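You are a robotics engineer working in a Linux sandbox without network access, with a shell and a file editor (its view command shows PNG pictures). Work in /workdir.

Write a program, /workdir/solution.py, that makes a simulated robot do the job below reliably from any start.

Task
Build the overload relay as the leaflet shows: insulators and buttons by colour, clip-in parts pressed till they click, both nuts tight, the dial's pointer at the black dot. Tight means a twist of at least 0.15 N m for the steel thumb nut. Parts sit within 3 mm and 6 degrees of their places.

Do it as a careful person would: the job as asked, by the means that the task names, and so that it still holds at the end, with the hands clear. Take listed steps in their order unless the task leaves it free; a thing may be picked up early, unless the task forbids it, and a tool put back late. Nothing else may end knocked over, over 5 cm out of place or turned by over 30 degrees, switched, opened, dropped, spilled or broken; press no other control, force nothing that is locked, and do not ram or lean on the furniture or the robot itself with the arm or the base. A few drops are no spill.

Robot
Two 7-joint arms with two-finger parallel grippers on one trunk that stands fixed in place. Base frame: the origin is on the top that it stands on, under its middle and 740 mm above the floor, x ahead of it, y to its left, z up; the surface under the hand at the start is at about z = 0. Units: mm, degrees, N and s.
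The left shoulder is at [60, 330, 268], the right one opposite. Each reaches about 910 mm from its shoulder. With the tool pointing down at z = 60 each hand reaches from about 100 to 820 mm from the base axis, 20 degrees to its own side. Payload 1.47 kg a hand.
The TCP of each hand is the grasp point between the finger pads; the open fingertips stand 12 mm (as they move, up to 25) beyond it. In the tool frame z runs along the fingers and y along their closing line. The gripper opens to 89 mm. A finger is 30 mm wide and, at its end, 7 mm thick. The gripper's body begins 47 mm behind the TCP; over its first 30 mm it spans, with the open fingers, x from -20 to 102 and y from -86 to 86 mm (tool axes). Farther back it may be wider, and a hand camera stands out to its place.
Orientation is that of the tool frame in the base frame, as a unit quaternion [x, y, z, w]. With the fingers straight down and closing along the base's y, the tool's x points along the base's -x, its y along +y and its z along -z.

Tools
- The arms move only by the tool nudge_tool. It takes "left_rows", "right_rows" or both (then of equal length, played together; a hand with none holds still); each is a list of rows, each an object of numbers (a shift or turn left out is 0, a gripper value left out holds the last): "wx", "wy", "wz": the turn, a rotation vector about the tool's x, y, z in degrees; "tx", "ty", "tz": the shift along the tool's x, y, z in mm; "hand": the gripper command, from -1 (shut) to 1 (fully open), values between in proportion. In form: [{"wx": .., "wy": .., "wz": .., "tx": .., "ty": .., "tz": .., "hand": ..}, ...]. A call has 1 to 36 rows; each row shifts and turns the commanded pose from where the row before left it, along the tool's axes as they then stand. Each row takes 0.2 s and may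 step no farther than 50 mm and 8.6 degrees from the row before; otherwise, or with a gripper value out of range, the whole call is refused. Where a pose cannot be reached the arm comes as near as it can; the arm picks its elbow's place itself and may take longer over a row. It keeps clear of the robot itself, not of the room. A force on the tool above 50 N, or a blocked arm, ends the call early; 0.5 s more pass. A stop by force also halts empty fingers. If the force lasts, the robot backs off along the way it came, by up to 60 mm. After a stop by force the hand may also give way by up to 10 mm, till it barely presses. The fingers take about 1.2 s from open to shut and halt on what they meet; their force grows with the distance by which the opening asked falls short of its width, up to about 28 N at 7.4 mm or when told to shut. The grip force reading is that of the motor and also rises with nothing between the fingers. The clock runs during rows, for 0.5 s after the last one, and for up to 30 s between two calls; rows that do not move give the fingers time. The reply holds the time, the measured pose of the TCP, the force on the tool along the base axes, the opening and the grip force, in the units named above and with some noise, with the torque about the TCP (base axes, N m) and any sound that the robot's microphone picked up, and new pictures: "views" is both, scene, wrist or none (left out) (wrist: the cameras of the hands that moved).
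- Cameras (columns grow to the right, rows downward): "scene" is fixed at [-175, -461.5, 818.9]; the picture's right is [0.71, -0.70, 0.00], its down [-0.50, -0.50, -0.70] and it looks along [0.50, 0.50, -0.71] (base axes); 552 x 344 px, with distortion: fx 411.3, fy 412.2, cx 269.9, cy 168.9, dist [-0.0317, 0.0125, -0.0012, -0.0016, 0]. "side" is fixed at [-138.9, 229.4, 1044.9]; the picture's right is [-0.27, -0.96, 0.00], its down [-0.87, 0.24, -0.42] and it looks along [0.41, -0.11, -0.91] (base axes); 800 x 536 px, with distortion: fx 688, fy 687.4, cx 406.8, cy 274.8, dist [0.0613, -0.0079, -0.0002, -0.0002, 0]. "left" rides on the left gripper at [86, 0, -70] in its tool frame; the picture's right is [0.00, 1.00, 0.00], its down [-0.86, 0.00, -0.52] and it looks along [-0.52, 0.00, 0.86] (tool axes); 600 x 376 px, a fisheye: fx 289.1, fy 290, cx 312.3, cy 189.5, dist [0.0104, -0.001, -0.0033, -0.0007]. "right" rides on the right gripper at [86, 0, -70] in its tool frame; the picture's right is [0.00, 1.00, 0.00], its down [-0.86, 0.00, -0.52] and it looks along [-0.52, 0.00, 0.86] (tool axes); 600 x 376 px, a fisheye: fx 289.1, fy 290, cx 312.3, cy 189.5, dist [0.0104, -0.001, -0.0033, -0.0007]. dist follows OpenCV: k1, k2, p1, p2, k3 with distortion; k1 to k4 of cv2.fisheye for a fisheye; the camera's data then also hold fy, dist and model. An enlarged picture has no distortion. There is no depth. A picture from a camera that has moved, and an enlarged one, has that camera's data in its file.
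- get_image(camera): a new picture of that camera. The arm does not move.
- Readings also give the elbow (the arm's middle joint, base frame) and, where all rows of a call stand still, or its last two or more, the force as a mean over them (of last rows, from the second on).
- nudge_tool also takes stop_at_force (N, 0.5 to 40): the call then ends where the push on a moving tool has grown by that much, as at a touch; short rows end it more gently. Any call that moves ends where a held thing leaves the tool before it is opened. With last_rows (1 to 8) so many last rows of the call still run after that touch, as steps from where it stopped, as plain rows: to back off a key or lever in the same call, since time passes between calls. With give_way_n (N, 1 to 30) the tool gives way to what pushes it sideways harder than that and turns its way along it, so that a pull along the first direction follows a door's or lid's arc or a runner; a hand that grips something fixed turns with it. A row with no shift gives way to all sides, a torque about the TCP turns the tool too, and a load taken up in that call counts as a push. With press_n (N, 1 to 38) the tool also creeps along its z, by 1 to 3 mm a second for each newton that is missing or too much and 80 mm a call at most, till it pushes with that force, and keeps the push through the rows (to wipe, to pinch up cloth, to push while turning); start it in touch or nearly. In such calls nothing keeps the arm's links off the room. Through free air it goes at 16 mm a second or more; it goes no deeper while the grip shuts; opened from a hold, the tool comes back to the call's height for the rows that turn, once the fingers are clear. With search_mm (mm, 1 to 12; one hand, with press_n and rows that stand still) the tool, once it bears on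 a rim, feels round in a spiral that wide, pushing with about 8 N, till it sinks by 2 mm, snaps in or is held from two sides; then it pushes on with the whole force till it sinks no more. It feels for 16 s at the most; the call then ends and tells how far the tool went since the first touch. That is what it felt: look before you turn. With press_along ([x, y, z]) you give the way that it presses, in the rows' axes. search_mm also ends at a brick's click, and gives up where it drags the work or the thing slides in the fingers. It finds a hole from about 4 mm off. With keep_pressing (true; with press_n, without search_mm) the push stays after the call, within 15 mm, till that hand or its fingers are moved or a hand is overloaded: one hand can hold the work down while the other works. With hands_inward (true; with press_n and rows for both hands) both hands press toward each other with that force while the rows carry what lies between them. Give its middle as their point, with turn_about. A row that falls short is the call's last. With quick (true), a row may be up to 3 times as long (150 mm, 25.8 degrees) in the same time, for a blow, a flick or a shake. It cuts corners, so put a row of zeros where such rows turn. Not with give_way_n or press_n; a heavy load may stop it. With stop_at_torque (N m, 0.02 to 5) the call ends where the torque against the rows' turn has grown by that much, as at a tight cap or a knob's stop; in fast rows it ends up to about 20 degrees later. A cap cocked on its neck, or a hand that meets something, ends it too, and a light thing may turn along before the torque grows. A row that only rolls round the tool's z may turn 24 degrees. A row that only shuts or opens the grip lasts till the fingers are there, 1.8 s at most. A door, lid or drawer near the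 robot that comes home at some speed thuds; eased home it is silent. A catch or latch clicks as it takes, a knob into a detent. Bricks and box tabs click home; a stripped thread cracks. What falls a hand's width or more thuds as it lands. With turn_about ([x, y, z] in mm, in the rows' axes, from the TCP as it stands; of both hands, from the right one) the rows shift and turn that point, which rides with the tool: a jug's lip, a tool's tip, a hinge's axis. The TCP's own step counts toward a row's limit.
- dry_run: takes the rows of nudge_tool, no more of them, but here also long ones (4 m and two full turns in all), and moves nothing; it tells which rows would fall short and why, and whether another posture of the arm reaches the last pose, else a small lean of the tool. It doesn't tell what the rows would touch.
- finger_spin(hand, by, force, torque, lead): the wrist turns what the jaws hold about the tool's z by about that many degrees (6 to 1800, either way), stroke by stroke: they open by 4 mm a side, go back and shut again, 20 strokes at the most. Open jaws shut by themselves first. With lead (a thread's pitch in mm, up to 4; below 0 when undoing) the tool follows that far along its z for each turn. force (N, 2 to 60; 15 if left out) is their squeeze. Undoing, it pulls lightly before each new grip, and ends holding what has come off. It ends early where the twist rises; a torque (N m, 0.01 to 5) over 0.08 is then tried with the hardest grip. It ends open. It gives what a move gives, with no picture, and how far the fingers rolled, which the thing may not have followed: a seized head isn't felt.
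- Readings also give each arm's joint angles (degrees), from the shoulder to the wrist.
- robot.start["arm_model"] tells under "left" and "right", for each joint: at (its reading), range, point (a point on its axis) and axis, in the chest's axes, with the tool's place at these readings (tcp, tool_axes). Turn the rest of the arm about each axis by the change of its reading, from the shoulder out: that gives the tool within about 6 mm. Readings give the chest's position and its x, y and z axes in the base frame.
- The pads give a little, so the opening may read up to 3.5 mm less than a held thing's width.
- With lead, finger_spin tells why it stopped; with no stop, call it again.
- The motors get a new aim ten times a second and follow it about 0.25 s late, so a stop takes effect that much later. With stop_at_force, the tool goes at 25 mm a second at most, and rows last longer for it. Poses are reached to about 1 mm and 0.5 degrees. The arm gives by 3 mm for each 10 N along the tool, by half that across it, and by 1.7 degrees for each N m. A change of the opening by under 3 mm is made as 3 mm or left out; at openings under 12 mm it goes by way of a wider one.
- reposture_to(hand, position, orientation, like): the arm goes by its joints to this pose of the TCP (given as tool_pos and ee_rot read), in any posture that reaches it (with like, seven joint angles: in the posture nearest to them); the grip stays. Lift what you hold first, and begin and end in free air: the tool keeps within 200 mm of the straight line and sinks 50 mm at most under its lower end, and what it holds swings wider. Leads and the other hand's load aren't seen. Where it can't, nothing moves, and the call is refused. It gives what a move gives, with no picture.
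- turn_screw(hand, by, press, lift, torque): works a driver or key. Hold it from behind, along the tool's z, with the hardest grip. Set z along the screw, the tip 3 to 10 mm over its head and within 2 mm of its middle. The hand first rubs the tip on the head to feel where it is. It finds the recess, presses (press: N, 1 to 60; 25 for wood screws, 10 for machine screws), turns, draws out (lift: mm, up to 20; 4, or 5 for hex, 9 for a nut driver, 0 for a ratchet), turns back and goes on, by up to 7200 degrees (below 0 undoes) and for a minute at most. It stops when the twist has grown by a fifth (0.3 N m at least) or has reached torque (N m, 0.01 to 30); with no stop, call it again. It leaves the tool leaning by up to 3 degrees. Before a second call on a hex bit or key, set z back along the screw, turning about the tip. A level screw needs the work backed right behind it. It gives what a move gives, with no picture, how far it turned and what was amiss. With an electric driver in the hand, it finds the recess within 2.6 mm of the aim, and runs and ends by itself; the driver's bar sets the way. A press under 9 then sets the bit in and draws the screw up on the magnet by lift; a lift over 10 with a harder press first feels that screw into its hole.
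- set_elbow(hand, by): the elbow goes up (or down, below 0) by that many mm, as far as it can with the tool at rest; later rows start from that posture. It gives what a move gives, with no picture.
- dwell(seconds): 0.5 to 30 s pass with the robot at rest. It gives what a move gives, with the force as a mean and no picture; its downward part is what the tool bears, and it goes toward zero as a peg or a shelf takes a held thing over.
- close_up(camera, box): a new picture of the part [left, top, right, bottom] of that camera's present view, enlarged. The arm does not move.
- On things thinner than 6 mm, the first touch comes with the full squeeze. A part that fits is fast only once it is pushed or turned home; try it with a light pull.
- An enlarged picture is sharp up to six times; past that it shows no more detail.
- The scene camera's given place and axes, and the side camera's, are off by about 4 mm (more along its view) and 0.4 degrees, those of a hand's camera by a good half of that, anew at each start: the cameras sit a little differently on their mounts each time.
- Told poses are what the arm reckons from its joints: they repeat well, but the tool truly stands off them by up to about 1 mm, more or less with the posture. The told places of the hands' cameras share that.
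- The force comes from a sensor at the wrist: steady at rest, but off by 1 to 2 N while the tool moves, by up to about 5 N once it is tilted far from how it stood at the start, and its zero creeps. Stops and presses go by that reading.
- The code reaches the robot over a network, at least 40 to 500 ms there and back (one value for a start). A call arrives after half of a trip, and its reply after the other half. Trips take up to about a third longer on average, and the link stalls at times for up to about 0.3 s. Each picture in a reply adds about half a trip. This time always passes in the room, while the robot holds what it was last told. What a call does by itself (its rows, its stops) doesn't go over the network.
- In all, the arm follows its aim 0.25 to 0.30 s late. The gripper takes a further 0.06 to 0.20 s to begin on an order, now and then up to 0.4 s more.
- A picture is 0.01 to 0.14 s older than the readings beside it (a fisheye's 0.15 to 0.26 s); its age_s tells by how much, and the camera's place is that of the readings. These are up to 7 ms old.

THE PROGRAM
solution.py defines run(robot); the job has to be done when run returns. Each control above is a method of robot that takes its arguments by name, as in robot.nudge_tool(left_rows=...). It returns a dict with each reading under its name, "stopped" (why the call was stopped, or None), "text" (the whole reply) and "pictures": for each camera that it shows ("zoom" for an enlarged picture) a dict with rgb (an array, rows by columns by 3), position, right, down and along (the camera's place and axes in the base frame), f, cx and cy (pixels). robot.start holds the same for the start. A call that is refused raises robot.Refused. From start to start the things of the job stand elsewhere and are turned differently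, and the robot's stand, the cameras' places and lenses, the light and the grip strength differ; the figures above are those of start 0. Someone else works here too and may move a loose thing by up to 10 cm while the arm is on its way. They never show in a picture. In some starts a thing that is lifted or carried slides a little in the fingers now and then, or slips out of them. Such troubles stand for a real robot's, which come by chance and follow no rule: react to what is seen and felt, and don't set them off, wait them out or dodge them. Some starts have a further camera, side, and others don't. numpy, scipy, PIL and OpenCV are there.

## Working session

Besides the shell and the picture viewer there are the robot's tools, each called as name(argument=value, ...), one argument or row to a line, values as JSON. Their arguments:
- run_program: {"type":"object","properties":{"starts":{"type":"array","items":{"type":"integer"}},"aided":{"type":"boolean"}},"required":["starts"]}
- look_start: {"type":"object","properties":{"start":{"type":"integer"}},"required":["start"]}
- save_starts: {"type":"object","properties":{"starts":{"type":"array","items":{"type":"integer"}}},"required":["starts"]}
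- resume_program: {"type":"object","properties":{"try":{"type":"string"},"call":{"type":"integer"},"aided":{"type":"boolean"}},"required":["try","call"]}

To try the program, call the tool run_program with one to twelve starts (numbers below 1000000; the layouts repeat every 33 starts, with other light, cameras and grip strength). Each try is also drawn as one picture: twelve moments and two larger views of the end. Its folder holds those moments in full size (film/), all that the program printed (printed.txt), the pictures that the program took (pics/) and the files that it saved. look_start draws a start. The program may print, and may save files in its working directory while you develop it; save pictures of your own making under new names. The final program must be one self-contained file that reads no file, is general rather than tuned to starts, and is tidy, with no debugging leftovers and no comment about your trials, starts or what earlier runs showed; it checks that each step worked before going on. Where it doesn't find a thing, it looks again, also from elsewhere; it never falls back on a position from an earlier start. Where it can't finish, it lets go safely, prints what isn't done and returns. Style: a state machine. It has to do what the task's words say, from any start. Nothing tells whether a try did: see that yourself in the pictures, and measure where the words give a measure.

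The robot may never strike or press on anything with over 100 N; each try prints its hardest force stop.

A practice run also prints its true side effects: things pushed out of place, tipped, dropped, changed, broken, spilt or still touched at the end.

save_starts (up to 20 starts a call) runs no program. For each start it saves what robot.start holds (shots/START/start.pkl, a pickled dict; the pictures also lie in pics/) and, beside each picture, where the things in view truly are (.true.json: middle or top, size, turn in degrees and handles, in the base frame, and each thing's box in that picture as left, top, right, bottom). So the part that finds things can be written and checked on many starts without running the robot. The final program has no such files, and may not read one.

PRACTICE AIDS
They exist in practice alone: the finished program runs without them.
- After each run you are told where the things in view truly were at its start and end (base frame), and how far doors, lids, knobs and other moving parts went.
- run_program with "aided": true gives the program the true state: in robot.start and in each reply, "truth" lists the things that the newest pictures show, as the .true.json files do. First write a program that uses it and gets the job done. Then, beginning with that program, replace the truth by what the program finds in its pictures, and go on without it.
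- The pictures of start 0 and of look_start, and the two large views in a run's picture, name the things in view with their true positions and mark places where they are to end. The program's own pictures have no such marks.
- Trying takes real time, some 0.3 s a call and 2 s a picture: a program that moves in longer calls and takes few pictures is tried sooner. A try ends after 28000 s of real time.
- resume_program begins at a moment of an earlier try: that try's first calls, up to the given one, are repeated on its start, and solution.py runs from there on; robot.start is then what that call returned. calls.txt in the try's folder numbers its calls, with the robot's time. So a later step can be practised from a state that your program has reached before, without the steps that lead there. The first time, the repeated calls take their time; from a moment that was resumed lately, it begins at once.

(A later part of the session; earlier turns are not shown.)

```bash
cd /workdir && cat dev/vt.py dev/harness.py dev/e6.py resume.py dev/fake.py; cat dev/drop.py dev/e8.py
```

```text
from tools import *
import glob
for f in sorted(glob.glob('/workdir/src/s*.py')): exec(compile(open(f).read(),f,'exec'))
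def toolpose(st,h):
    T=shift(*st[h+'_tool_pos']); T[:3,:3]=Rotation.from_quat(st[h+'_ee_rot']).as_matrix(); return T
def lview(path,h,mount=None):
    p=load(path); return View(p,toolpose(p['state'],h),p['state'][h+'_finger_gap'],mount)
def draw(v,items,gamma=0.7,k=1,blockers=()):
    im=(255*(v.rgb/255.)**gamma).astype(np.uint8)
    im=cv2.resize(im,None,fx=k,fy=k,interpolation=cv2.INTER_CUBIC)
    for sh,pose in items:
        _,_,px,n=v.visible_edges(sh,pose,blockers)
        for p in (px+0.5)*k-0.5: cv2.circle(im,(int(p[0]*16),int(p[1]*16)),14,(0,255,0),-1,cv2.LINE_AA,4)
    return im
def dims(shape,ms,poses):
    """per-solid corrections from matches"""
    for k,s in enumerate(shape.solids):
        A=[];B=[];W=[]
        for m,pose in zip(ms,poses):
            sel=shape.owner[m.numbers]==k
            if not sel.any(): continue
            P=m.points[sel]; r=m.misfit(pose)[sel]
            g=np.stack([(dots(m.view.project(apply(pose,P+0.01*e))-m.found[sel],m.normals[sel])-r)/0.01 for e in np.eye(3)],1)
            u=(P-s.centre)/np.maximum(s.half,1e-9)
            if s.is_mark: u[:,2]=1
            sx,sy=g[:,0]*u[:,0]/2,g[:,1]*u[:,1]/2
            if s.is_round: sx,sy=sx+sy,0*sy
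            A.append(np.stack([g[:,0],g[:,1],sx,sy,g[:,2]*(1-u[:,2])/2,g[:,2]*(1+u[:,2])/2],1));B.append(r);W.append(m.trust[sel])
        if not A: continue
        A=np.concatenate(A);B=np.concatenate(B);W=np.concatenate(W); x=np.zeros(6)
        for c in [4,3,2,1.5,1,1,.7,.7,.7]:
            w=W/(1+((B+A@x)/c)**2)**2
            x=-np.linalg.solve((A.T*w)@A+np.eye(6)*0.3,(A.T*w)@B)
        sz=2*s.half[:2]+x[2:4]
        print(k,'cyl' if s.is_round else 'box',s.colour,'size',sz[:1 if s.is_round else 2].round(2),'z',(s.centre[2]+np.array([-1,1])*s.half[2]+x[4:]).round(2),'at',(s.centre[:2]+x[:2]).round(2),'n',len(B),'good %.2f'%np.mean((np.abs(B+A@x)<0.8)*W))
np.set_printoptions(suppress=True,linewidth=160)
import os,json
def rundir(r):
    return r if os.path.isdir(str(r)) else glob.glob('/workdir/runs/%03d_*'%int(r))[0]
def rlog(r):
    d=rundir(r); L=load(d+'/log.pkl'); L['dir']=d; L['s']=int(d.split('start')[-1].split('_')[0]); fs=sorted(glob.glob(d+'/pics/*_zoom.png'),key=lambda f:int(os.path.basename(f).split('_')[0]))
    for m,f in zip(L['views'],fs[-len(L['views']):]): m['file']=f
    return L
def rview(m):
    p=dict(m['pic']); p['rgb']=cv2.imread(m['file'])[...,::-1].copy()
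    v=View(p,m['tool'],m['mount']); v.camera=m.get('camera',v.camera); v.hands=in_sight(v,[(hand_shape(g),t) for g,t in m.get('hands',[(m['gap'],m['tool'])])]); v.arm_balls=m['balls']; v.white=m.get('white'); return v
def fitdims(vs,shape,pose,reaches=(5,3,2,1.2),sp=None,reach=1.5,out='/tmp/a.png',cols=4,size=480):
    pose,a=fit_pose(vs,shape,pose,level_spread(pose,5,3,.3,5) if sp is None else sp,reaches); print('agree',a)
    ps=[]
    for v in vs:
        S=np.zeros((6,2)); S[:3]=pose[:3,:3].T@v.camera[:3,:2]*0.5
        ps.append(fit_pose([v],shape,pose,S,(1,.7))[0])
    dims(shape,[Match(v,shape,p,(),reach) for v,p in zip(vs,ps)],ps)
    if out: sheet([draw(v,[(shape,p)]) for v,p in zip(vs,ps)],out,cols,size)
    return pose


# ---- development harness
import pickle as _pickle, time as _time, traceback as _tb, sys as _sys
np.set_printoptions(suppress=True, linewidth=170)
_LOG = {"calls": [], "views": []}
class _Recorder:
    def __init__(self, robot):
        self._robot = robot; self.start = robot.start; self.Refused = robot.Refused
    def __getattr__(self, name):
        def method(**k):
            t = _time.time()
            self._n = self.__dict__.get("_n", 0) + 1
            if self._n > 2400: raise SystemError("call cap")
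            try: r = getattr(self._robot, name)(**k)
            except self.Refused as e:
                print("REFUSED", name, e, np.round(k.get("like", 0))); _LOG.setdefault("refused", []).append((len(_LOG["calls"]), name, k)); raise
            _LOG["calls"].append((name, k, {a: b for a, b in r.items() if a != "pictures"}, _time.time() - t))
            if "zoom" in r.get("pictures", {}):
                _LOG["pic"] = {a: b for a, b in r["pictures"]["zoom"].items() if a != "rgb"}
            return r
        return method
_snap = Rig.snap
def _logged_snap(self, hand, *a, **k):
    v = _snap(self, hand, *a, **k)
    _LOG["views"].append(dict(call=len(_LOG["calls"]), pic=_LOG["pic"], hand=hand, tool=v.tool, gap=self.gap(hand), mount=self.mounts[hand].copy(),
                              balls=v.arm_balls, white=v.white, by=_sys._getframe(1).f_code.co_name, bench=self.world.bench,
                              things=[(t.name, t.pose) for t in self.world.things]))
    v.meta = _LOG["views"][-1]; v.meta["hands"] = [(self.gap(h), self.tool(h)) for h in HANDS]
    _LOG["leaflet"] = [p for _, p in self.world.leaflet]; _LOG["bench"] = self.world.bench; _LOG["mounts"] = self.mounts
    return v
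Rig.snap = _logged_snap
_fit_pose = fit_pose
def fit_pose(views, shape, pose, *a, **k):
    r = _fit_pose(views, shape, pose, *a, **k)
    name = next((k.name for k in KINDS.values() if k.shape is shape), "fixture")
    for v in views:
        v.meta.setdefault("fits", []).append((name, r[0], pose, r[1])); v.meta["camera"] = v.camera
    return r
def checkpoint(rig, tag):
    W = rig.world
    _LOG.setdefault("points", {})[len(_LOG["calls"])] = _pickle.dumps(dict(tag=tag, start=_LOG["start"], mounts=rig.mounts, whites=rig.whites, rests=rig.rests, bench=W.bench,
        leaflet=[p for _, p in W.leaflet], things=[(t.name, t.pose, t.merit, t.is_fitted) for t in W.things]))
    print("CHECKPOINT", tag)
def restore(rig, scout):
    S = _STATE; W = rig.world
    rig.mounts, rig.whites, rig.rests = S["mounts"], S["whites"], S["rests"]; scout.set_bench(S["bench"]); W.leaflet = [(LEAFLET, p) for p in S["leaflet"]]
    for n, p, m, f in S["things"]:
        W.things.append(Thing(KINDS[n], p, m)); W.things[-1].is_fitted = f
    rig.pause()
    return S["tag"]
_STATE = None
_print = print
def print(*a, **k):
    if str(a[0]).startswith(("Not done", "The relay")): _print(str(a[0])[:60])
    with open("log.txt", "a") as f: _print("[%d]" % len(_LOG["calls"]), *a, **k, file=f)
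def say(*a):
    print(*a); _print("[%d]" % len(_LOG["calls"]), *a)
_run = run
def run(robot):
    t = _time.time(); c = _time.process_time()
    rec = _Recorder(robot)
    if _STATE:
        _LOG["start"] = _STATE["start"]; _LOG["calls"] += [("old", {}, {}, 0)] * _STATE["call"]
        rec.start = dict(_LOG["start"], pictures={h: dict(p, rgb=np.zeros((376, 600, 3), np.uint8)) for h, p in _LOG["start"]["pictures"].items()})
    else:
        _LOG["start"] = dict(robot.start, truth=None, text=None, pictures={h: dict(robot.start["pictures"][h], rgb=None) for h in HANDS})
    try:
        _run(rec)
    except Exception:
        print(_tb.format_exc()); _print(_tb.format_exc()[-300:])
    finally:
        _pickle.dump(_LOG, open("log.pkl", "wb"))
        print("real %.0f s, cpu %.0f s, calls %d, pictures %d" % (_time.time() - t, _time.process_time() - c, len(_LOG["calls"]), len(_LOG["views"])))


def run(robot):
    B = Builder(robot)
    if not _STATE: return B.run()
    first = restore(B.rig, B.scout)
    B.jobs = B.jobs[first:]; B.is_oriented = True
    if _STATE.get("count"):
        choose = B.choose
        B.choose = lambda: State.DONE if len(JOBS) - len(B.jobs) >= first + _STATE["count"] else choose()
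    B.run(State.CHOOSE)
# python resume.py RUNDIR CALL [JOBS] : appends the checkpoint of that call to solution.py
import pickle,sys,base64
L=pickle.load(open('runs/'+sys.argv[1]+'/log.pkl','rb')); c=int(sys.argv[2])
open('solution.py','a').write('\nimport base64\n_STATE=dict(_pickle.loads(base64.b64decode(%r)),call=%d,count=%d)\n'%(base64.b64encode(L['points'][c]),c,int((sys.argv+[0])[3])))
from vt import *
import pickle
class FakeRobot:
    class Refused(Exception): pass
def fake_rig(L, point=None, call=None):
    r=FakeRobot(); r.start=dict(L["start"], pictures={h: dict(p, rgb=np.zeros((376, 600, 3), np.uint8)) for h, p in L["start"]["pictures"].items()})
    rig=Rig(r); scout=Scout(rig); W=rig.world
    S=pickle.loads(L['points'][point or max(L['points'])])
    rig.mounts, rig.whites, rig.rests = S["mounts"], S["whites"], S["rests"]; scout.set_bench(S["bench"]); W.leaflet = [(LEAFLET, p) for p in S["leaflet"]]
    for n, p, m, f in S["things"]:
        W.things.append(Thing(KINDS[n], p, m)); W.things[-1].is_fitted = f
    rig.reading=L['calls'][(call or len(L['calls']))-1][2]
    return rig,scout
def fake_held(run,call,name,width):
    L=rlog('/workdir/runs/'+run); c=call
    while L['calls'][c-1][0]=='close_up': c-=1
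    rig,scout=fake_rig(L,max(p for p in L['points'] if p<=call),c); W=rig.world
    m=[m for m in L['views'] if m['call']==call][0]; h=m['hand']; pose=max(m['fits'],key=lambda f:f[3])[1]
    W.things=[t for t in W.things if t.is_fitted]+[Thing(KINDS[n],p) for n,p in m['things'] if not any(t.is_fitted and np.allclose(t.pose,p) for t in W.things)]
    car=Carrier(rig); k=KINDS[name]
    car.hand,car.thing,car.hold=h,Thing(k,pose),[x for x in k.holds if x.width==width][0]; rig.loads[h]=(k.shape,inverse(m['tool'])@pose); car.grasp=inverse(rig.loads[h][1])
    return L,rig,car


def dev_drop(B, rng, tilt=18):
    rig, c = B.rig, B.carrier; h = c.hand
    pl = rig.present_planner(h); arm = rig.arms[h]; here = rig.tool(h)
    low = c.thing.shape.lowest(c.held) - B.world.bench[2, 3]
    for k in range(30):
        s = 1 - k / 29
        way = unit([*rng.normal(size=2), 0]) * rng.uniform(0, 60) * s
        first = shift(z=max(rng.uniform(75, 135) - low, 0) * (k < 29)) @ here @ turn(*(rng.normal(size=3) * tilt * s * (1, 1, 0)))
        last = shift(*way) @ first
        q, ok = arm.solve(np.array([first, last]), [rig.posture(h)] * 2)
        if ok.all() and pl.clearance(q).min() > 10: break
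    rig.glide(h, first)
    row = row_of(inverse(first) @ shift(*way / 3) @ first)
    print("DROP", c.thing.name, c.held[:3, 3].round(), round(apart(here, first)[1]), way.round())
    rig.play(h, [dict(row, **grip_row(min(c.hold.width + 10, 88)))] + [row] * 2)
    rig.grip(h, 0)


def run(robot):
    B = Builder(robot); B.look_round()
    rng = np.random.default_rng(int(abs(B.world.bench[0, 3]) * 10))
    B.candidates = lambda: B.world.loose(B.jobs[0].kind)[::-1]
    for name, count in [("thumb nut", 4), ("red button", 3), ("dial", 4), ("blue button", 3), ("copper pin", 2), ("barrier", 2), ("heater", 2), ("contact block", 2), ("yellow insulator", 1)]:
        B.jobs = [next(j for j in JOBS if j.kind.name == name)]; B.setbacks = 0; B.fitter = None
        left = [count]
        def aim():
            print("REACHED AIM", name, "setbacks", B.setbacks)
            B.fitter = None; B.setbacks = 0
            if not left[0]:
                left[0] = -1
                B.carrier.set_down(); B.world.things[-1].merit = 0.9
            if left[0] < 0:
                return State.DONE
            left[0] -= 1
            dev_drop(B, rng, 25)
            raise Trouble("dropped on purpose")
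        B.aim = aim
        B.run(State.CHOOSE)
```

```bash
cd /workdir && cat src/s7_plan.py src/s8_rig.py
```

```text
# ---------------------------------------------------------------------------------------
# The world as the robot knows it, and ways through it
# ---------------------------------------------------------------------------------------

TRAVEL_MARGIN, TRAVEL_FLOOR = 14.0, 30.0
LENS = np.array([86.0, 0.0, -70.0])
BODY_BALLS = np.array([(14.0, 0, 61, 70), (-20, 0, 62, 70), (0, 0, 150, 68), (0, 0, 258, 83)])
DRAWN_IN, HELD_UP = np.array([0.0, -52, 0, 136, 0, 96, 0]), np.array([0.0, 6, 0, 112, 0, 95, 0])


class Trouble(Exception):
    """A step did not work out."""


class OutOfReach(Trouble):
    """No posture or way was found for a step; nothing has moved."""


class World:
    def __init__(self, arms):
        self.bench = None
        feet = [shift(*arm.shoulder[:2]) for arm in arms.values()]
        self.robot_plates = [(ARM_PLATE, foot) for foot in feet]
        self.robot_posts = [(MAST_FOOT, np.eye(4)), (MAST, MAST_AT)] + [(ARM_FOOT, foot) for foot in feet]
        self.keep_out = np.concatenate(carry_balls(np.array(feet), BODY_BALLS))
        self.stands, self.leaflet, self.things = [], [], []

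    def plates(self):
        return self.stands + self.robot_plates

    def fittings(self):
        return self.plates() + self.robot_posts + self.leaflet

    def bodies(self, but=None):
        return self.fittings() + [(thing.shape, thing.pose) for thing in self.things if thing is not but]

    def loose(self, kind=None):
        return [thing for thing in self.things if not thing.is_fitted and kind in (None, thing.kind)]

    def shortfall(self, kind):
        """How many parts of a kind have not been seen for sure."""
        return sum(job.kind is kind for job in JOBS) - sum(thing.kind is kind and thing.merit > GOOD_MERIT for thing in self.things)

    def missing(self):
        return {kind for kind in KINDS.values() if self.shortfall(kind) > 0}

    def neighbours(self, thing):
        """The loose parts that lie close to a part, the nearest first."""
        gaps = {other: thing.shape.distance(apply(inverse(thing.pose) @ other.pose, other.shape.point)).min()
                for other in self.loose() if other is not thing}
        return sorted((other for other in gaps if gaps[other] < 45), key=gaps.get)

    def levels(self, point, radius):
        """The heights at which something may rest within a radius of a point."""
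        levels = [self.bench[2, 3]]
        for shape, pose in self.stands:
            plate = shape.solids[0]
            outside = np.max(np.abs(apply(inverse(pose), point)[:2]) - plate.half[:2])
            if outside < -radius:
                return np.array([pose[2, 3] + 2 * plate.half[2]])
            if outside < radius:
                levels.append(pose[2, 3] + 2 * plate.half[2])
        return np.array(levels)

    def hovering(self, shape, pose):
        """How far a thing's lowest point lies over the level on which it would rest."""
        return min(shape.lowest(pose) - self.levels(apply(pose, shape.centre), 3), key=abs)

    def is_vacant(self, point):
        return all(shape.distance(apply(inverse(pose), point)) > 0.5 for shape, pose in self.bodies())

    def clearance(self, balls, but=None, floor=0.0):
        """How far each group of balls is from all that stands still, and from a floor over the table."""
        centres, radii = balls[..., :3], balls[..., 3]
        free = centres[..., 2] - radii
        if self.bench is not None:
            local = apply(inverse(self.bench), centres)
            neighbours = np.maximum(TABLE_HIGH[0] + 40 - np.abs(local[..., 0]), local[..., 2] - 320)
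            free = np.min([local[..., 2] - floor, TABLE_HIGH[1] - local[..., 1], neighbours], 0) - radii
        for shape, pose in self.bodies(but):
            offset = centres - apply(pose, shape.centre)
            near = dots(offset, offset) < (shape.reach + radii + 50) ** 2
            if near.any():
                distance = shape.distance(apply(inverse(pose), centres[near])) - radii[near]
                free[near] = np.minimum(free[near], distance - shape.leeway)
        return np.minimum((free - 0.12 * (radii - 3)).min(-1), 50)


def carry_balls(poses, balls):
    """The balls of the tool frame, at each of several tool poses."""
    centres = np.einsum("nij,kj->nki", poses[:, :3, :3], balls[:, :3]) + poses[:, None, :3, 3]
    return np.concatenate([centres, np.broadcast_to(balls[:, 3:], (*centres.shape[:2], 1))], -1)


def ball_gap(first, second):
    """The least gap between two groups of balls."""
    a, b = first[..., :3], second[..., :3]
    square = dots(a, a)[..., None] + dots(b, b)[..., None, :] - 2 * a @ np.swapaxes(b, -1, -2)
    return (np.sqrt(np.maximum(square, 0)) - first[..., 3, None] - second[..., None, :, 3]).min((-1, -2))


def swollen(balls):
    """The balls with more room round the large ones, which follow the robot's shape less closely."""
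    return np.concatenate([balls[..., :3], 1.25 * balls[..., 3:] - 0.75], -1)


def behind_balls(eye, points, balls):
    rays, offsets = points - eye, balls[:, :3] - eye
    along = np.clip(rays @ offsets.T / dots(rays, rays)[:, None], 0, 1)
    square = dots(offsets, offsets) - 2 * along * (rays @ offsets.T) + along ** 2 * dots(rays, rays)[:, None]
    return (square < (balls[:, 3] + 8) ** 2).any(1)


def behind_bodies(eye, points, bodies):
    hidden = np.zeros(len(points), bool)
    for shape, pose in bodies:
        hidden |= shape.hides(apply(inverse(pose), eye), apply(inverse(pose), points), 0.7 + shape.leeway)
    return hidden


class Planner:
    """Postures and paths of one arm, with a given opening and load, while the other one rests."""

    SEEDS = np.array([(0, 0, 0, 110, 0, 70, 0), (0, 10, 0, 100, 90, 80, 0), (0, 10, 0, 100, -90, 80, 0),
                      (0, 30, 0, 70, 0, 140, 0), (0, 10, 0, 130, 0, -20, 0), (0, 20, 0, 90, 160, -60, 0),
                      (0, 20, 0, 90, -160, -60, 0)], float)

    def __init__(self, arm, world, other_balls, load_balls, but=None):
        self.arm, self.world, self.other, self.load, self.but = arm, world, other_balls, load_balls, but

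    def clearance(self, postures, floor=TRAVEL_FLOOR):
        links = self.arm.balls(postures)
        hand = carry_balls(self.arm.tools(postures), self.load)
        link = self.arm.ball_link
        moving = np.concatenate([links[:, link >= 2], hand], 1)
        over_shoulder = np.linalg.norm(links[:, link == 6][:, 0, :2] - self.arm.shoulder[:2], axis=1)
        return np.min([self.world.clearance(moving, self.but, floor), ball_gap(swollen(moving), swollen(self.other)),
                       ball_gap(hand, self.world.keep_out), ball_gap(hand, links[:, link <= 4]) - 8,
                       ball_gap(hand, links[:, link == 5]) + 5, over_shoulder - 75,
                       3 * (ball_gap(links[:, link >= 5], links[:, link <= 2]) - 28)], 0)

    def strain(self, postures):
        """How awkward postures are: near joint limits, stretched, or with the elbow swung out."""
        room = np.minimum(postures - self.arm.low, self.arm.high - postures)
        return ((np.maximum(1 - room / 25, 0) ** 2).sum(-1) * 3 + np.maximum(1 - postures[..., 3] / 55, 0) * 4
                + np.abs(postures[..., 2]) / 90 + np.abs(postures[..., 4]) / 250
                + np.maximum(1 - np.abs(postures[..., 5]) / 25, 0))

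    def blindness(self, posture, points):
        """The share of some points that the hand's camera can't see in a posture."""
        eye = apply(self.arm.tools(posture[None])[0], LENS)
        balls = np.concatenate([self.arm.balls(posture[None])[0], self.other[self.other[:, 3] > 12]])
        return np.mean(behind_balls(eye, points, balls) | behind_bodies(eye, points, self.world.bodies(self.but)))

    def postures(self, goals):
        """Postures that reach tool poses, and the number of the pose that each one reaches."""
        which = np.repeat(np.arange(len(goals)), len(self.SEEDS))
        seeds = np.tile(self.SEEDS, (len(goals), 1))
        wrist = goals[which, :3, 3] - 240 * goals[which, :3, 2] - self.arm.shoulder
        seeds[:, 0] = heading(wrist.T) * self.arm.axes[0, 2]
        tools = self.arm.tools(seeds)
        roll = np.arctan2(dots(tools[:, :3, 1], goals[which, :3, 0]), dots(tools[:, :3, 0], goals[which, :3, 0]))
        seeds[:, 6] = np.degrees(roll) * self.arm.axes[6, 2]
        postures, reached = self.arm.solve(goals[which], seeds, settle=0.3, rounds=30)
        _, distinct = np.unique(np.c_[which, np.round(postures / 20)][reached], axis=0, return_index=True)
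        return postures[reached][distinct], which[reached][distinct]

    def approach(self, tracks, costs, margin=0.3):
        """The best of several straight tracks of tool poses, each from its innermost pose outward.

        Gives its number, its cost and the posture in free air, over its outer end, to enter it from.
        """
        tracks = np.asarray(tracks)
        hand = carry_balls(tracks.reshape(-1, 4, 4), self.load).reshape(len(tracks), -1, 4)
        from_things, from_body = self.world.clearance(hand, self.but), ball_gap(hand, self.world.keep_out)
        clear = np.flatnonzero(np.minimum(from_things, from_body) > margin)
        if not len(clear):
            return None
        postures, which = self.postures(tracks[clear, 0])
        which = clear[which]
        cost = (costs + np.maximum(2.5 - from_things, 0) / 2 + np.maximum(9 - from_body, 0))[which]
        worst = np.zeros(len(which))
        best = None
        stages = [(k, 0) for k in range(tracks.shape[1])] + [(-1, rise) for rise in range(25, 200, 25)]
        for count, (k, rise) in enumerate(stages):
            if not len(which):
                break
            moved, reached = self.arm.solve(shift(z=rise) @ tracks[which, k], postures, rounds=6)
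            is_outside = count >= tracks.shape[1] - 1
            free = self.clearance(moved, TRAVEL_FLOOR * is_outside)
            worst = np.maximum(worst, self.strain(moved))
            keep = reached & (free > margin) & (np.abs(moved - postures).max(1) < 35)
            if is_outside:
                done = keep & (free > TRAVEL_MARGIN + 4)
                total = np.where(done, cost + worst + rise / 150, np.inf)
                if done.any() and (best is None or total.min() < best[1]):
                    best = which[total.argmin()], total.min(), moved[total.argmin()]
                keep &= ~done
            postures, which, cost, worst = moved[keep], which[keep], cost[keep], worst[keep]
        return best

    def way_out(self, posture):
        """The move of the tool, backward or upward, that brings it from a posture into free air."""
        tool = self.arm.tools(posture[None])[0]
        ways = np.array([(tool @ shift(z=-way), shift(z=way) @ tool) for way in range(0, 161, 20)])
        postures, worst, best = np.array([posture] * 2), np.full(2, np.inf), (-np.inf, tool)
        for goals in ways:
            postures, reached = self.arm.solve(goals, postures, rounds=6)
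            worst = np.minimum(worst, np.where(reached, self.clearance(postures, 0), -np.inf))
            for merit, goal in zip(np.minimum(self.clearance(postures), TRAVEL_MARGIN) + 10 * worst, goals):
                if merit > best[0] + 1:
                    best = merit, goal
        return inverse(tool) @ best[1]

    def is_free(self, start, end, margin):
        count = int(np.abs(end - start) @ (1, 1, 1, 1, 0.6, 0.6, 0.3) / 2.5) + 2
        postures = np.linspace(start, end, count + 1)[1:]
        return all(self.clearance(part).min() > margin for part in (postures[count // 2 % 6::6], postures))

    def path(self, start, end, trail):
        """Postures from which straight moves of the joints lead to the end; trail: those by which the arm came."""
        at_start, at_end = self.clearance(np.array([start, end]))
        if at_end < TRAVEL_MARGIN / 2:
            raise OutOfReach("there is no room for the arm")
        margin = min(TRAVEL_MARGIN, at_start - 2, at_end - 2)
        if self.is_free(start, end, margin):
            return [end]
        trees = [[[start]], [[end]]]
        for posture in self.stopovers(np.array([start, end]), trail):
            joined = []
            for tree in trees:
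                for way in sorted(tree, key=lambda way: np.abs(way[-1] - posture).sum())[:3]:
                    if self.is_free(way[-1], posture, margin):
                        tree.append(way + [posture])
                        joined.append(tree[-1])
                        break
            if len(joined) == 2:
                return self.shortened(joined[0] + joined[1][-2::-1], margin)
        raise OutOfReach("no free way for the arm")

    def stopovers(self, ends, trail):
        """Free postures to go by: the ends lifted, the way back, the arm drawn in, then random ones."""
        rises = np.array([shift(z=rise) for rise in (30, 70, 130, 220)])
        goals = (rises[:, None] @ self.arm.tools(ends)).reshape(-1, 4, 4)
        lifted, reached = self.arm.solve(goals, np.tile(ends, (len(rises), 1)), rounds=12)
        random = np.random.default_rng(1)
        between_ends = ends[0] + random.uniform(size=(300, 7)) * (ends[1] - ends[0])
        drawn_in = np.concatenate([ends, between_ends[:100]]) * (1, 0, 0, 0, 0, 0, 1) + DRAWN_IN
        drawn_in[2:] += random.normal(size=(100, 7)) * (25, 15, 0, 15, 10, 20, 50)
        anywhere = between_ends + random.normal(size=(300, 7)) * (30, 25, 10, 25, 25, 30, 30) - (0, 15, 0, 15, 0, 0, 0)
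        postures = np.clip(np.concatenate([lifted[reached], trail[:-7:-1], drawn_in, anywhere]), self.arm.low + 3, self.arm.high - 3)
        return postures[self.clearance(postures) > TRAVEL_MARGIN + 1]

    def shortened(self, way, margin):
        kept, here = [], 0
        while here < len(way) - 1:
            here = next(k for k in range(len(way) - 1, here, -1)
                        if k == here + 1 or self.is_free(way[here], way[k], margin))
            kept.append(way[here])
        return kept


def looking_poses(target, distance, slants, sight=24.0):
    """Tool poses whose camera sees a point, from all round; sight is its angle off the tool's z."""
    lens = shift(z=-distance) @ turn(y=sight) @ shift(*-LENS)
    return np.array([shift(*target) @ turn(z=yaw) @ POINTING_DOWN @ turn(y=-slant) @ lens
                     for slant in slants for yaw in range(0, 360, 20)])


# ---------------------------------------------------------------------------------------
# The robot: readings, moves and pictures
# ---------------------------------------------------------------------------------------

WIDEST = 88.8


def other_hand(hand):
    return HANDS[hand == "left"]


def row_of(move):
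    return dict(zip(("tx", "ty", "tz", "wx", "wy", "wz"), map(float, (*move[:3, 3], *turn_of(move)))))


def grip_row(gap):
    return {"hand": float(np.clip(2 * gap / WIDEST - 1, -1, 1))}


class Rig:
    def __init__(self, robot):
        self.robot, self.reading = robot, robot.start
        self.arms = {hand: Arm(hand, robot.start) for hand in HANDS}
        self.world = World(self.arms)
        self.lenses = {hand: View(robot.start["pictures"][hand], self.tool(hand)) for hand in HANDS}
        self.mounts = {hand: np.zeros(6) for hand in HANDS}
        self.whites = {hand: np.ones(3) for hand in HANDS}
        self.rests = {hand: self.posture(hand) for hand in HANDS}
        self.trails = {hand: [self.posture(hand)] for hand in HANDS}
        self.loads = dict.fromkeys(HANDS)
        self.is_still, self.has_clicked = True, False

    def tool(self, hand):
        pose = shift(*self.reading[f"{hand}_tool_pos"])
        pose[:3, :3] = Rotation.from_quat(self.reading[f"{hand}_ee_rot"]).as_matrix()
        return pose

    def posture(self, hand):
        return np.array(self.reading[f"{hand}_joint angles"])

    def gap(self, hand):
        return self.reading[f"{hand}_finger_gap"]

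    def force(self, hand):  #D
        return np.array(self.reading[f"{hand}_force"])  #D
#D
    def twist(self, hand):
        """The torque against a turn about the tool's z."""
        return -self.tool(hand)[:3, 2] @ self.reading[f"{hand}_torque"]

    def call(self, control, **arguments):
        try:
            self.reading = getattr(self.robot, control)(**arguments)
        except self.robot.Refused as refusal:
            raise OutOfReach(f"{control} was refused: {refusal}") from refusal
        self.is_still = control == "dwell"
        self.has_clicked |= any(sound in str(self.reading.get("heard")) for sound in ("snap", "click"))
        return self.reading

    def pause(self, seconds=0.5):
        self.call("dwell", seconds=seconds)

    def play(self, hand, rows, **options):
        """Plays rows; tells why they were stopped, if they were."""
        for first in range(0, len(rows), 36):
            if self.call("nudge_tool", **{f"{hand}_rows": rows[first:first + 36]}, **options)["stopped"]:
                break
        return self.reading["stopped"]

    def rows_to(self, hand, goal, pace):
        here = self.tool(hand)
        distance, angle = apart(here, goal)
        poses = [between(here, goal, s) for s in np.linspace(0, 1, int(max(distance / pace, angle / 6)) + 2)]
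        return [row_of(inverse(a) @ b) for a, b in zip(poses, poses[1:])]

    def move(self, hand, goal, pace, **options):
        """Moves the tool in a straight line; tells whether it met something."""
        for _ in range(2):
            if self.play(hand, self.rows_to(hand, goal, pace), **options):
                return True
            if max(apart(self.tool(hand), goal)) < 3:
                return False
        raise Trouble(f"the {hand} hand fell short")

    def glide(self, hand, goal, pace=20.0):
        if self.move(hand, goal, pace):
            raise Trouble(f"the {hand} hand was stopped on its way")

    def back_off(self, hand, goal, pace):
        """Draws the tool away. A press leaves the arm's aim off the tool; a first step that gives way mends that."""
        here = self.tool(hand)
        self.play(hand, self.rows_to(hand, between(here, goal, 6 / apart(here, goal)[0]), 4), give_way_n=5)
        self.glide(hand, goal, pace)

    def touch(self, hand, goal, force=6.0):
        return self.move(hand, goal, 3.0, stop_at_force=force)

    def feel_way(self, hand, goal):
        """Goes slowly where nothing should be in the way."""
        if self.touch(hand, goal) and apart(self.tool(hand), goal)[0] > 2.5:
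            raise Trouble(f"the {hand} hand met something on its way")

    def grip(self, hand, gap):
        self.play(hand, [grip_row(gap)])

    def balls(self, hand, posture):
        arm = self.arms[hand]
        return np.concatenate([arm.balls(posture[None])[0],
                               carry_balls(arm.tools(posture[None]), hand_balls(self.gap(hand)))[0]])

    def planner(self, hand, *gaps, load=None, but=None, beside=None):
        """gaps: the openings that need room; load: a shape and its pose in the tool frame;
        but: a thing that is no obstacle; beside: the postures of the other arm, if it is not to rest."""
        other = other_hand(hand)
        balls = np.unique(np.concatenate([hand_balls(gap) for gap in gaps or [self.gap(hand)]]), axis=0)
        if load is not None:
            balls = np.concatenate([balls, carry_balls(load[1][None], load[0].balls())[0]])
        other_balls = np.concatenate([self.balls(other, posture) for posture in beside or [self.rests[other]]])
        return Planner(self.arms[hand], self.world, other_balls, balls, but)

    def make_room(self, point):
        """Chooses how each arm rests: swivelled outward, clear of the other arm reaching for a point."""
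        swivels = np.arange(-170, 61, 5)
        postures = np.concatenate([shape + np.outer(swivels, np.eye(7)[0]) for shape in (DRAWN_IN, HELD_UP)])
        for hand, arm in self.arms.items():
            elbow = (0.7 * self.arms[other_hand(hand)].shoulder + 0.3 * point)[:2]
            reaching = np.concatenate([np.linspace((*point[:2], 120, 0), (*point[:2], 400, 0), 6),
                                       np.linspace((*point[:2], 300, 0), (*elbow, 480, 20), 10)])
            free = Planner(arm, self.world, self.world.keep_out * (1, 1, 1, 0), hand_balls(WIDEST)).clearance(postures)
            room = ball_gap(arm.balls(postures)[:, arm.ball_link >= 2], reaching)
            costs = (20 * np.maximum(26 - free, 0) - 2 * np.minimum(room, 140) + 2 * np.maximum(postures[:, 0] + 40, 0)
                     + np.abs(postures[:, 0] + 65) / 10 + np.abs(postures - self.rests[hand]).max(1) / 12)
            self.rests[hand] = postures[costs.argmin()]

    def travel(self, hand, posture, opening=None):
        """Sends an arm to a posture, to stand there with an opening, and the other arm to rest."""
        other = other_hand(hand)
        going, resting = (hand, posture, opening), (other, self.rests[other], None)
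        for order in ((resting, going), (going, resting), ((hand, self.rests[hand], None), resting, going)):
            with contextlib.suppress(OutOfReach):
                for move in order:
                    self.swing_open(*move)
                return
        raise OutOfReach(f"there is no free way for the {hand} arm")

    def swing_open(self, hand, posture, opening):
        if opening is not None and opening < self.gap(hand) - 1:
            self.withdraw(hand)
            self.grip(hand, opening)
        self.swing(hand, posture)
        if opening is not None and opening > self.gap(hand) + 1:
            self.grip(hand, opening)

    def present_planner(self, hand):
        return self.planner(hand, load=self.loads[hand], beside=[self.posture(other_hand(hand))])

    def withdraw(self, hand):
        move = self.present_planner(hand).way_out(self.posture(hand))
        if np.linalg.norm(move[:3, 3]) > 1:
            self.back_off(hand, self.tool(hand) @ move, 10)

    def swing(self, hand, goal):
        arm = self.arms[hand]
        for _ in range(3):
            distance, angle = apart(*arm.tools(np.array([self.posture(hand), goal])))
            if distance < 3 and angle < 1.5 and arm.alike(self.posture(hand), goal):
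                return
            self.withdraw(hand)
            way = [self.posture(hand)] + self.present_planner(hand).path(self.posture(hand), goal, self.trails[hand])
            if all(self.follow(hand, *leg) for leg in zip(way, way[1:])):
                return
        raise Trouble(f"the {hand} arm did not get where it was sent")

    def follow(self, hand, start, end):
        """Moves by the joints, in stretches as long as the robot takes; tells if it kept to the line."""
        line = np.linspace(start, end, int(np.abs(end - start).max() / 15) + 2)
        while len(line) > 1:
            reached = next((k for k in range(len(line) - 1, 0, -1) if self.reposture(hand, line[0], line[k])), None)
            if reached is None:
                raise OutOfReach(f"the {hand} arm refuses its way")
            line = line[reached:]
            self.trails[hand].append(line[0])
            if not self.arms[hand].alike(self.posture(hand), line[0]):
                return False
        return True

    def reposture(self, hand, start, end):
        """Tries one stretch, if the tool neither strays on it nor has the wrist flip in one go."""
        tools = self.arms[hand].tools(np.linspace(start, end, 13))
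        places = tools[:, :3, 3]
        bow = np.linalg.norm(places - np.linspace(places[0], places[-1], 13), axis=1).max()
        if bow > 110 or places[:, 2].min() < min(places[0, 2], places[-1, 2]) - 25 or abs(end[4] - start[4]) > 60:
            return False
        try:
            self.call("reposture_to", hand=hand, position=places[-1].tolist(), like=end.tolist(),
                      orientation=Rotation.from_matrix(tools[-1, :3, :3]).as_quat().tolist())
        except OutOfReach:
            return False
        if self.reading["stopped"]:
            raise Trouble(f"the {hand} arm was stopped on its way")
        return True

    def snap(self, hand, target=None, width=None):
        """An enlarged picture of a hand's camera: about that many mm round a point, or all that it sees."""
        if not self.is_still:
            self.pause()
        lens, tool = self.lenses[hand], self.tool(hand)
        corners = [0, 0, *lens.size]
        if target is not None:
            camera = tool @ inverse(lens.tool) @ lens.corrected(self.mounts[hand])
            half = np.clip(lens.focal[0] * np.arctan(width / 2 / np.linalg.norm(target - camera[:3, 3])), 30, 180)
            middle = np.clip(lens.project(target, camera), half, lens.size - half)
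            corners = [*(middle - half), *(middle + half)]
        picture = self.robot.close_up(camera=hand, box=np.round(corners).astype(int).tolist())["pictures"]["zoom"]
        view = View(picture, tool, self.mounts[hand])
        view.white = self.whites[hand]
        view.hands = in_sight(view, [(hand_shape(self.gap(side)), self.tool(side)) for side in HANDS])
        view.arm_balls = np.concatenate([self.arms[side].balls(self.posture(side)[None])[0] for side in HANDS])
        return view

    def outlooks(self, planners, poses, costs, points):
        """Gives hands and postures that see some points from one of the tool poses, the best first."""
        options = set()
        for hand, planner in planners.items():
            postures, which = planner.postures(poses)
            if len(which):
                totals = costs[which] + planner.strain(postures) + np.abs(postures - self.posture(hand)).max(1) / 200
                free = planner.clearance(postures) > TRAVEL_MARGIN + 8
                options |= {(cost, False, hand, tuple(posture)) for cost, posture in zip(totals[free], postures[free])}
        while options:
            cost, is_rated, hand, posture = best = min(options)
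            options.remove(best)
            if is_rated:
                yield hand, np.array(posture)
                options = {option for option in options if option[2] != hand or abs(option[3][0] - posture[0]) > 12}
            else:
                options.add((cost + 8 * planners[hand].blindness(np.array(posture), points), True, hand, posture))

    def look_from(self, planners, poses, costs, points, send):
        """Sends a hand to the best outlook to which there is a way; tells which hand."""
        for hand, posture in itertools.islice(self.outlooks(planners, poses, costs, np.array(points)), 4):
            with contextlib.suppress(OutOfReach):
                send(hand, posture, WIDEST)
                return hand
        raise OutOfReach("no hand can look from there")
```

```bash
cd /workdir && cat src/s4_vision.py src/s2_shape.py | head -420
```

```text
# ---------------------------------------------------------------------------------------
# Pictures, and fitting shapes to their edges
# ---------------------------------------------------------------------------------------

class View:
    """A picture with its camera. A hand camera's place is corrected by its mount's error."""

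    def __init__(self, picture, tool, mount=None):
        self.rgb = picture["rgb"]
        self.size = np.array(self.rgb.shape[1::-1])
        self.focal = np.array([picture["f"], picture.get("fy", picture["f"])])
        self.principal = np.array([picture["cx"], picture["cy"]]) - 0.5
        self.model, self.dist = picture.get("model"), picture.get("dist")
        self.tool, self.white, self.hands, self.arm_balls = tool, np.ones(3), [], np.zeros((0, 4))
        self.told = shift(*picture["position"])
        axes = np.array([picture["right"], picture["down"], picture["along"]]).T
        self.told[:3, :3] = Rotation.from_matrix(axes).as_matrix()
        self.camera = self.told if mount is None else self.corrected(mount)
        self.tone = cv2.GaussianBlur(np.sqrt(self.rgb.astype(np.float32) + 12), (0, 0), 0.8)

    def corrected(self, mount):
        axes = self.tool[:3, :3]
        camera = turn(*(axes @ mount[3:])) @ self.told
        camera[:3, 3] = self.told[:3, 3] + axes @ mount[:3]
        return camera

    @property
    def eye(self):
        return self.camera[:3, 3]

    def project(self, points, camera=None):
        v = apply(inverse(self.camera if camera is None else camera), points)
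        if self.model == "fisheye":
            theta = np.arctan2(np.hypot(v[..., 0], v[..., 1]), v[..., 2])[..., None]
            square = np.minimum(theta, 1.4) ** 2
            flat = unit(v[..., :2]) * theta * np.polyval([*self.dist[::-1], 1], square)
        else:
            flat = v[..., :2] / np.maximum(v[..., 2:], 1.0)
        return flat * self.focal + self.principal

    def rays(self, pixels):
        flat = (np.asarray(pixels, float) - self.principal) / self.focal
        return np.concatenate([flat, np.ones_like(flat[..., :1])], -1) @ self.camera[:3, :3].T

    def on_level(self, pixels, height):
        rays = self.rays(pixels)
        return self.eye + rays * ((height - self.eye[2]) / np.minimum(rays[..., 2:], -1e-3))

    def scale_at(self, point):
        """Pixels per mm."""
        return self.focal[0] / max((point - self.eye) @ self.camera[:3, 2], 20)

    def inside(self, pixels, border=2):
        return np.all((pixels >= border) & (pixels <= self.size - 1 - border), -1)

    def hidden(self, points, blockers):
        return behind_balls(self.eye, points, self.arm_balls) | behind_bodies(self.eye, points, [*blockers, *self.hands])

    def edges(self, shape, pose, most=2000):
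        """The edge points that a shape shows (in its own frame), their numbers, pixels and normals."""
        eye = apply(inverse(pose), self.eye)
        points, numbers = (rows[::len(rows) // most + 1] for rows in shape.outline(eye))
        keep = ~shape.hides(eye, points + shape.is_mark[numbers, None] * shape.first[numbers])
        points, numbers = points[keep], numbers[keep]
        pixels, ahead = self.project(apply(pose, [points, points + 0.2 * shape.tangent[numbers]]))
        return points, numbers, pixels, unit(ahead - pixels)[:, ::-1] * (1, -1)

    def visible_edges(self, shape, pose, blockers=()):
        points, _, pixels, _ = edges = self.edges(shape, pose)
        keep = self.inside(pixels, 4) & ~self.hidden(apply(pose, points), blockers)
        return [rows[keep] for rows in edges]

    def slopes(self, pixels, normals, span):
        """The contrast across edges, at whole pixels from -span to span along their normals."""
        offsets = np.arange(-span - 1, span + 2)
        grid = (pixels[:, None] + offsets[:, None] * normals[:, None]).astype(np.float32)
        sideways = (normals[:, None, ::-1] * (1, -1)).astype(np.float32)
        tone = sum(cv2.remap(self.tone, grid + k * sideways, None, cv2.INTER_LINEAR,
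                             borderMode=cv2.BORDER_REPLICATE) for k in (-1.5, 0, 1.5)) / 3
        return np.linalg.norm(tone[:, 2:] - tone[:, :-2], axis=2) / 2

    def nearest_edges(self, pixels, normals, span):
        """For each point: how far along its normal the picture has an edge, and how surely."""
        slope = self.slopes(pixels, normals, span + 1)
        before, here, after = slope[:, :-2], slope[:, 1:-1], slope[:, 2:]
        offsets = np.arange(-span, span + 1)
        merit = np.where((here >= before) & (here > after), here / (here + 0.35), 0)
        best = np.argmax(merit * np.exp(-0.6 * (offsets / span) ** 2), 1)
        rows = np.arange(len(best))
        a, b, c = before[rows, best], here[rows, best], after[rows, best]
        fine = np.clip(0.5 * (c - a) / np.maximum(2 * b - a - c, 1e-6), -0.5, 0.5)
        return offsets[best] + fine, np.clip((b - 0.08) / 0.2, 0, 1) * (merit[rows, best] > 0)


class Match:
    """Edge points of a shape, paired with the nearest edges of one picture."""

    def __init__(self, view, shape, pose, blockers, reach):
        self.view = view
        self.points, self.numbers, pixels, self.normals = view.visible_edges(shape, pose, blockers)
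        self.scale = view.scale_at(apply(pose, shape.centre))
        self.span = int(np.clip(np.ceil(reach * self.scale), 2, 50))
        self.offsets = self.trust = np.zeros(0)
        if len(pixels):
            self.offsets, self.trust = view.nearest_edges(pixels, self.normals, self.span)
        self.found = pixels + self.offsets[:, None] * self.normals

    def misfit(self, pose, camera=None):
        return dots(self.view.project(apply(pose, self.points), camera) - self.found, self.normals)


def robust_solve(misfit, start, matches, slack=1.0):
    """Gauss-Newton with Tukey weights, for unknowns that are expected within 1 of zero."""
    trust = np.concatenate([m.trust for m in matches])
    limit = np.concatenate([np.full(len(m.trust), slack * m.span) for m in matches])
    base = misfit(start)
    slope = np.stack([(misfit(start + 0.01 * e) - base) / 0.01 for e in np.eye(len(start))], 1)
    change = np.zeros(len(start))
    for tighten in (2.0, 1.2, 0.8, 0.6, 0.6):
        ratio = (base + slope @ change) / (limit * tighten)
        weight = trust * np.maximum(1 - ratio ** 2, 0) ** 2 / (0.5 * limit) ** 2
        normal = (slope.T * weight) @ slope + np.eye(len(start))
        change = -np.linalg.solve(normal, (slope.T * weight) @ base + start)
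    return start + change


# ---------------------------------------------------------------------------------------
# Shapes: boxes and cylinders, with the edges that a camera sees of them
# ---------------------------------------------------------------------------------------

class Solid:
    """A box or an upright cylinder with rounded edges. Of no height, it is a mark on a top or bottom face."""

    def __init__(self, is_round, size, heights, at, colour, rounding, edges):
        self.is_round, self.colour, self.rounding, self.edges = is_round, colour, rounding, edges
        self.centre = np.array([*at, np.mean(heights)], float)
        self.half = np.array([*size, heights[1] - heights[0]], float) / 2
        self.is_mark = self.half[2] == 0

    def shifted(self, offset):
        solid = copy.copy(self)
        solid.centre = self.centre + offset
        return solid

    def edge_samples(self, spacing):
        """Rows of point, tangent and the two normals that meet there, on the unrounded core."""
        half = np.maximum(self.half - self.rounding, 0)
        ends = (1,) if self.is_mark and "t" in self.edges else (1, -1)
        rows = []

        def along(length):
            count = max(2, int(round(2 * length / spacing)))
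            return (np.arange(count) + 0.5) / count * 2 * length - length

        if self.is_round:
            count = max(10, int(2 * np.pi * half[0] / spacing))
            for end, angle in itertools.product(ends, (np.arange(count) + 0.5) * 2 * np.pi / count):
                out = np.array([np.cos(angle), np.sin(angle), 0])
                if ("t" if end > 0 else "b") in self.edges:
                    rows.append((out * half[0] + end * half[2] * Z, np.cross(Z, out), end * Z, out))
            if "s" in self.edges and not self.is_mark:
                rows += [(z * Z, side * Z, 0 * Z, 0 * Z) for z in along(half[2]) for side in (1, -1)]
        else:
            for end, side, (a, b) in itertools.product(ends, (1, -1), ((X, Y), (Y, X))):
                if ("t" if end > 0 else "b") in self.edges:
                    rows += [(s * a + half * (side * b + end * Z), a, end * Z, side * b) for s in along(half @ a)]
            if "s" in self.edges and not self.is_mark:
                for i, j in itertools.product((1, -1), (1, -1)):
                    rows += [(half * (i, j, 0) + z * Z, Z, i * X, j * Y) for z in along(half[2])]
        rows = np.array(rows, float).reshape(-1, 4, 3)
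        rows[:, 0] += self.centre
        return rows

    def entry(self, eye, rays, shrink=0.0):
        """Where each ray from the eye enters the solid, in lengths of the ray; inf if it misses."""
        start, half = eye - self.centre, np.maximum(self.half - shrink, 0.01)
        rays = np.where(np.abs(rays) < 1e-9, 1e-9, rays)
        low, high = (-half - start) / rays, (half - start) / rays
        near, far = np.minimum(low, high), np.maximum(low, high)
        if self.is_round:
            a = rays[:, 0] ** 2 + rays[:, 1] ** 2
            b = rays[:, :2] @ start[:2]
            square = b * b - a * (start[:2] @ start[:2] - half[0] ** 2)
            root = np.sqrt(np.maximum(square, 0))
            near, far = np.maximum((-b - root) / a, near[:, 2]), np.minimum((-b + root) / a, far[:, 2])
        else:
            near, far = near.max(1), far.min(1)
        return np.where((near < far) & (far > 0), near, np.inf)

    def distance(self, points):
        """How far points lie outside the solid (below 0: inside)."""
        q = np.abs(points - self.centre)
        if self.is_round:
            q = np.stack([np.hypot(q[..., 0], q[..., 1]), q[..., 2]], -1) - self.half[1:]
        else:
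            q = q - self.half
        return np.linalg.norm(np.maximum(q, 0), axis=-1) + np.minimum(q.max(-1), 0)


def box(width, depth, z0, z1, colour=None, at=(0, 0), rounding=0.0, edges="tbs"):
    """edges tells which are looked for in pictures: those of the top, the bottom, the sides."""
    return Solid(False, (width, depth), (z0, z1), at, colour, rounding, edges)


def cylinder(diameter, z0, z1, colour=None, at=(0, 0), rounding=0.0, edges="tbs"):
    return Solid(True, (diameter, diameter), (z0, z1), at, colour, rounding, edges)


class Shape:
    """Solids joined to one thing; leeway is how much more room than its size it is given."""

    def __init__(self, solids, spacing=2.0, leeway=0.0):
        self.solids, self.leeway = solids, leeway
        self.bodies = [s for s in solids if not s.is_mark]
        samples = [s.edge_samples(spacing) for s in solids]
        self.owner = np.concatenate([np.full(len(rows), k) for k, rows in enumerate(samples)]).astype(int)
        self.point, self.tangent, self.first, self.second = np.concatenate(samples).transpose(1, 0, 2)
        self.is_flank = ~self.first.any(1)
        self.is_mark = np.array([s.is_mark for s in solids])[self.owner]
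        self.radius = np.where(self.is_flank, np.array([s.half[0] for s in solids])[self.owner],
                               np.array([s.rounding for s in solids])[self.owner])
        self.low = np.min([s.centre - s.half for s in solids], 0)
        self.high = np.max([s.centre + s.half for s in solids], 0)
        self.corners = np.array(list(itertools.product(*zip(self.low, self.high))))
        self.centre = (self.low + self.high) / 2
        self.reach = np.linalg.norm(self.high - self.low) / 2

    def outline(self, eye):
        """The edge points that face an eye, and their numbers."""
        sight = unit(self.point - eye)
        facing = -np.stack([dots(self.first, sight), dots(self.second, sight)])
        across = unit(np.cross(self.tangent, sight))
        middle = unit(self.first + self.second)
        across[dots(across, middle) < 0] *= -1
        rim = (facing.max(0) > 0) & (facing.min(0) < 0.02)
        crease = (facing.min(0) > 0.15) & (self.radius < 0.45)
        keep = np.where(self.is_mark, facing[0] > 0.2, rim | crease | self.is_flank)
        keep &= np.abs(dots(self.tangent, sight)) < 0.95
        points = self.point + self.radius[:, None] * np.where(crease[:, None], middle, across)
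        return points[keep], np.flatnonzero(keep)

    def hides(self, eye, points, grow=0.0):
        rays = points - eye
        hidden = np.zeros(len(points), bool)
        for solid in self.bodies:
            hidden |= solid.entry(eye, rays, 0.1 + 0.45 * solid.rounding - grow) < 1
        return hidden

    def first_hit(self, eye, points):
        """The number of the solid that an eye sees toward each point; -1 where it sees none."""
        rays = points - eye
        depths = np.array([s.entry(eye, rays, 0.15 * s.rounding) for s in self.solids])
        return np.where(np.isfinite(depths.min(0)), depths.argmin(0), -1)

    def distance(self, points):
        return np.min([s.distance(points) for s in self.bodies], 0)

    def lowest(self, pose):
        """The height of its lowest point."""
        up = pose[2, :3]
        depths = [s.half[0] * np.hypot(*up[:2]) + s.half[2] * abs(up[2]) if s.is_round else s.half @ np.abs(up)
                  for s in self.bodies]
        return pose[2, 3] + min(s.centre @ up - depth for s, depth in zip(self.bodies, depths))

    def balls(self):
        """Rows of centre and radius that roughly fill its bounding box."""
        radius = max(5.0, np.min(self.high - self.low) / 2)
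        inner = np.maximum((self.high - self.low) / 2 - 0.7 * radius, 0)
        axes = [np.linspace(-h, h, int(1.5 * h / radius) + 2) for h in inner]
        return np.array([(*(self.centre + p), radius) for p in itertools.product(*axes)])
```

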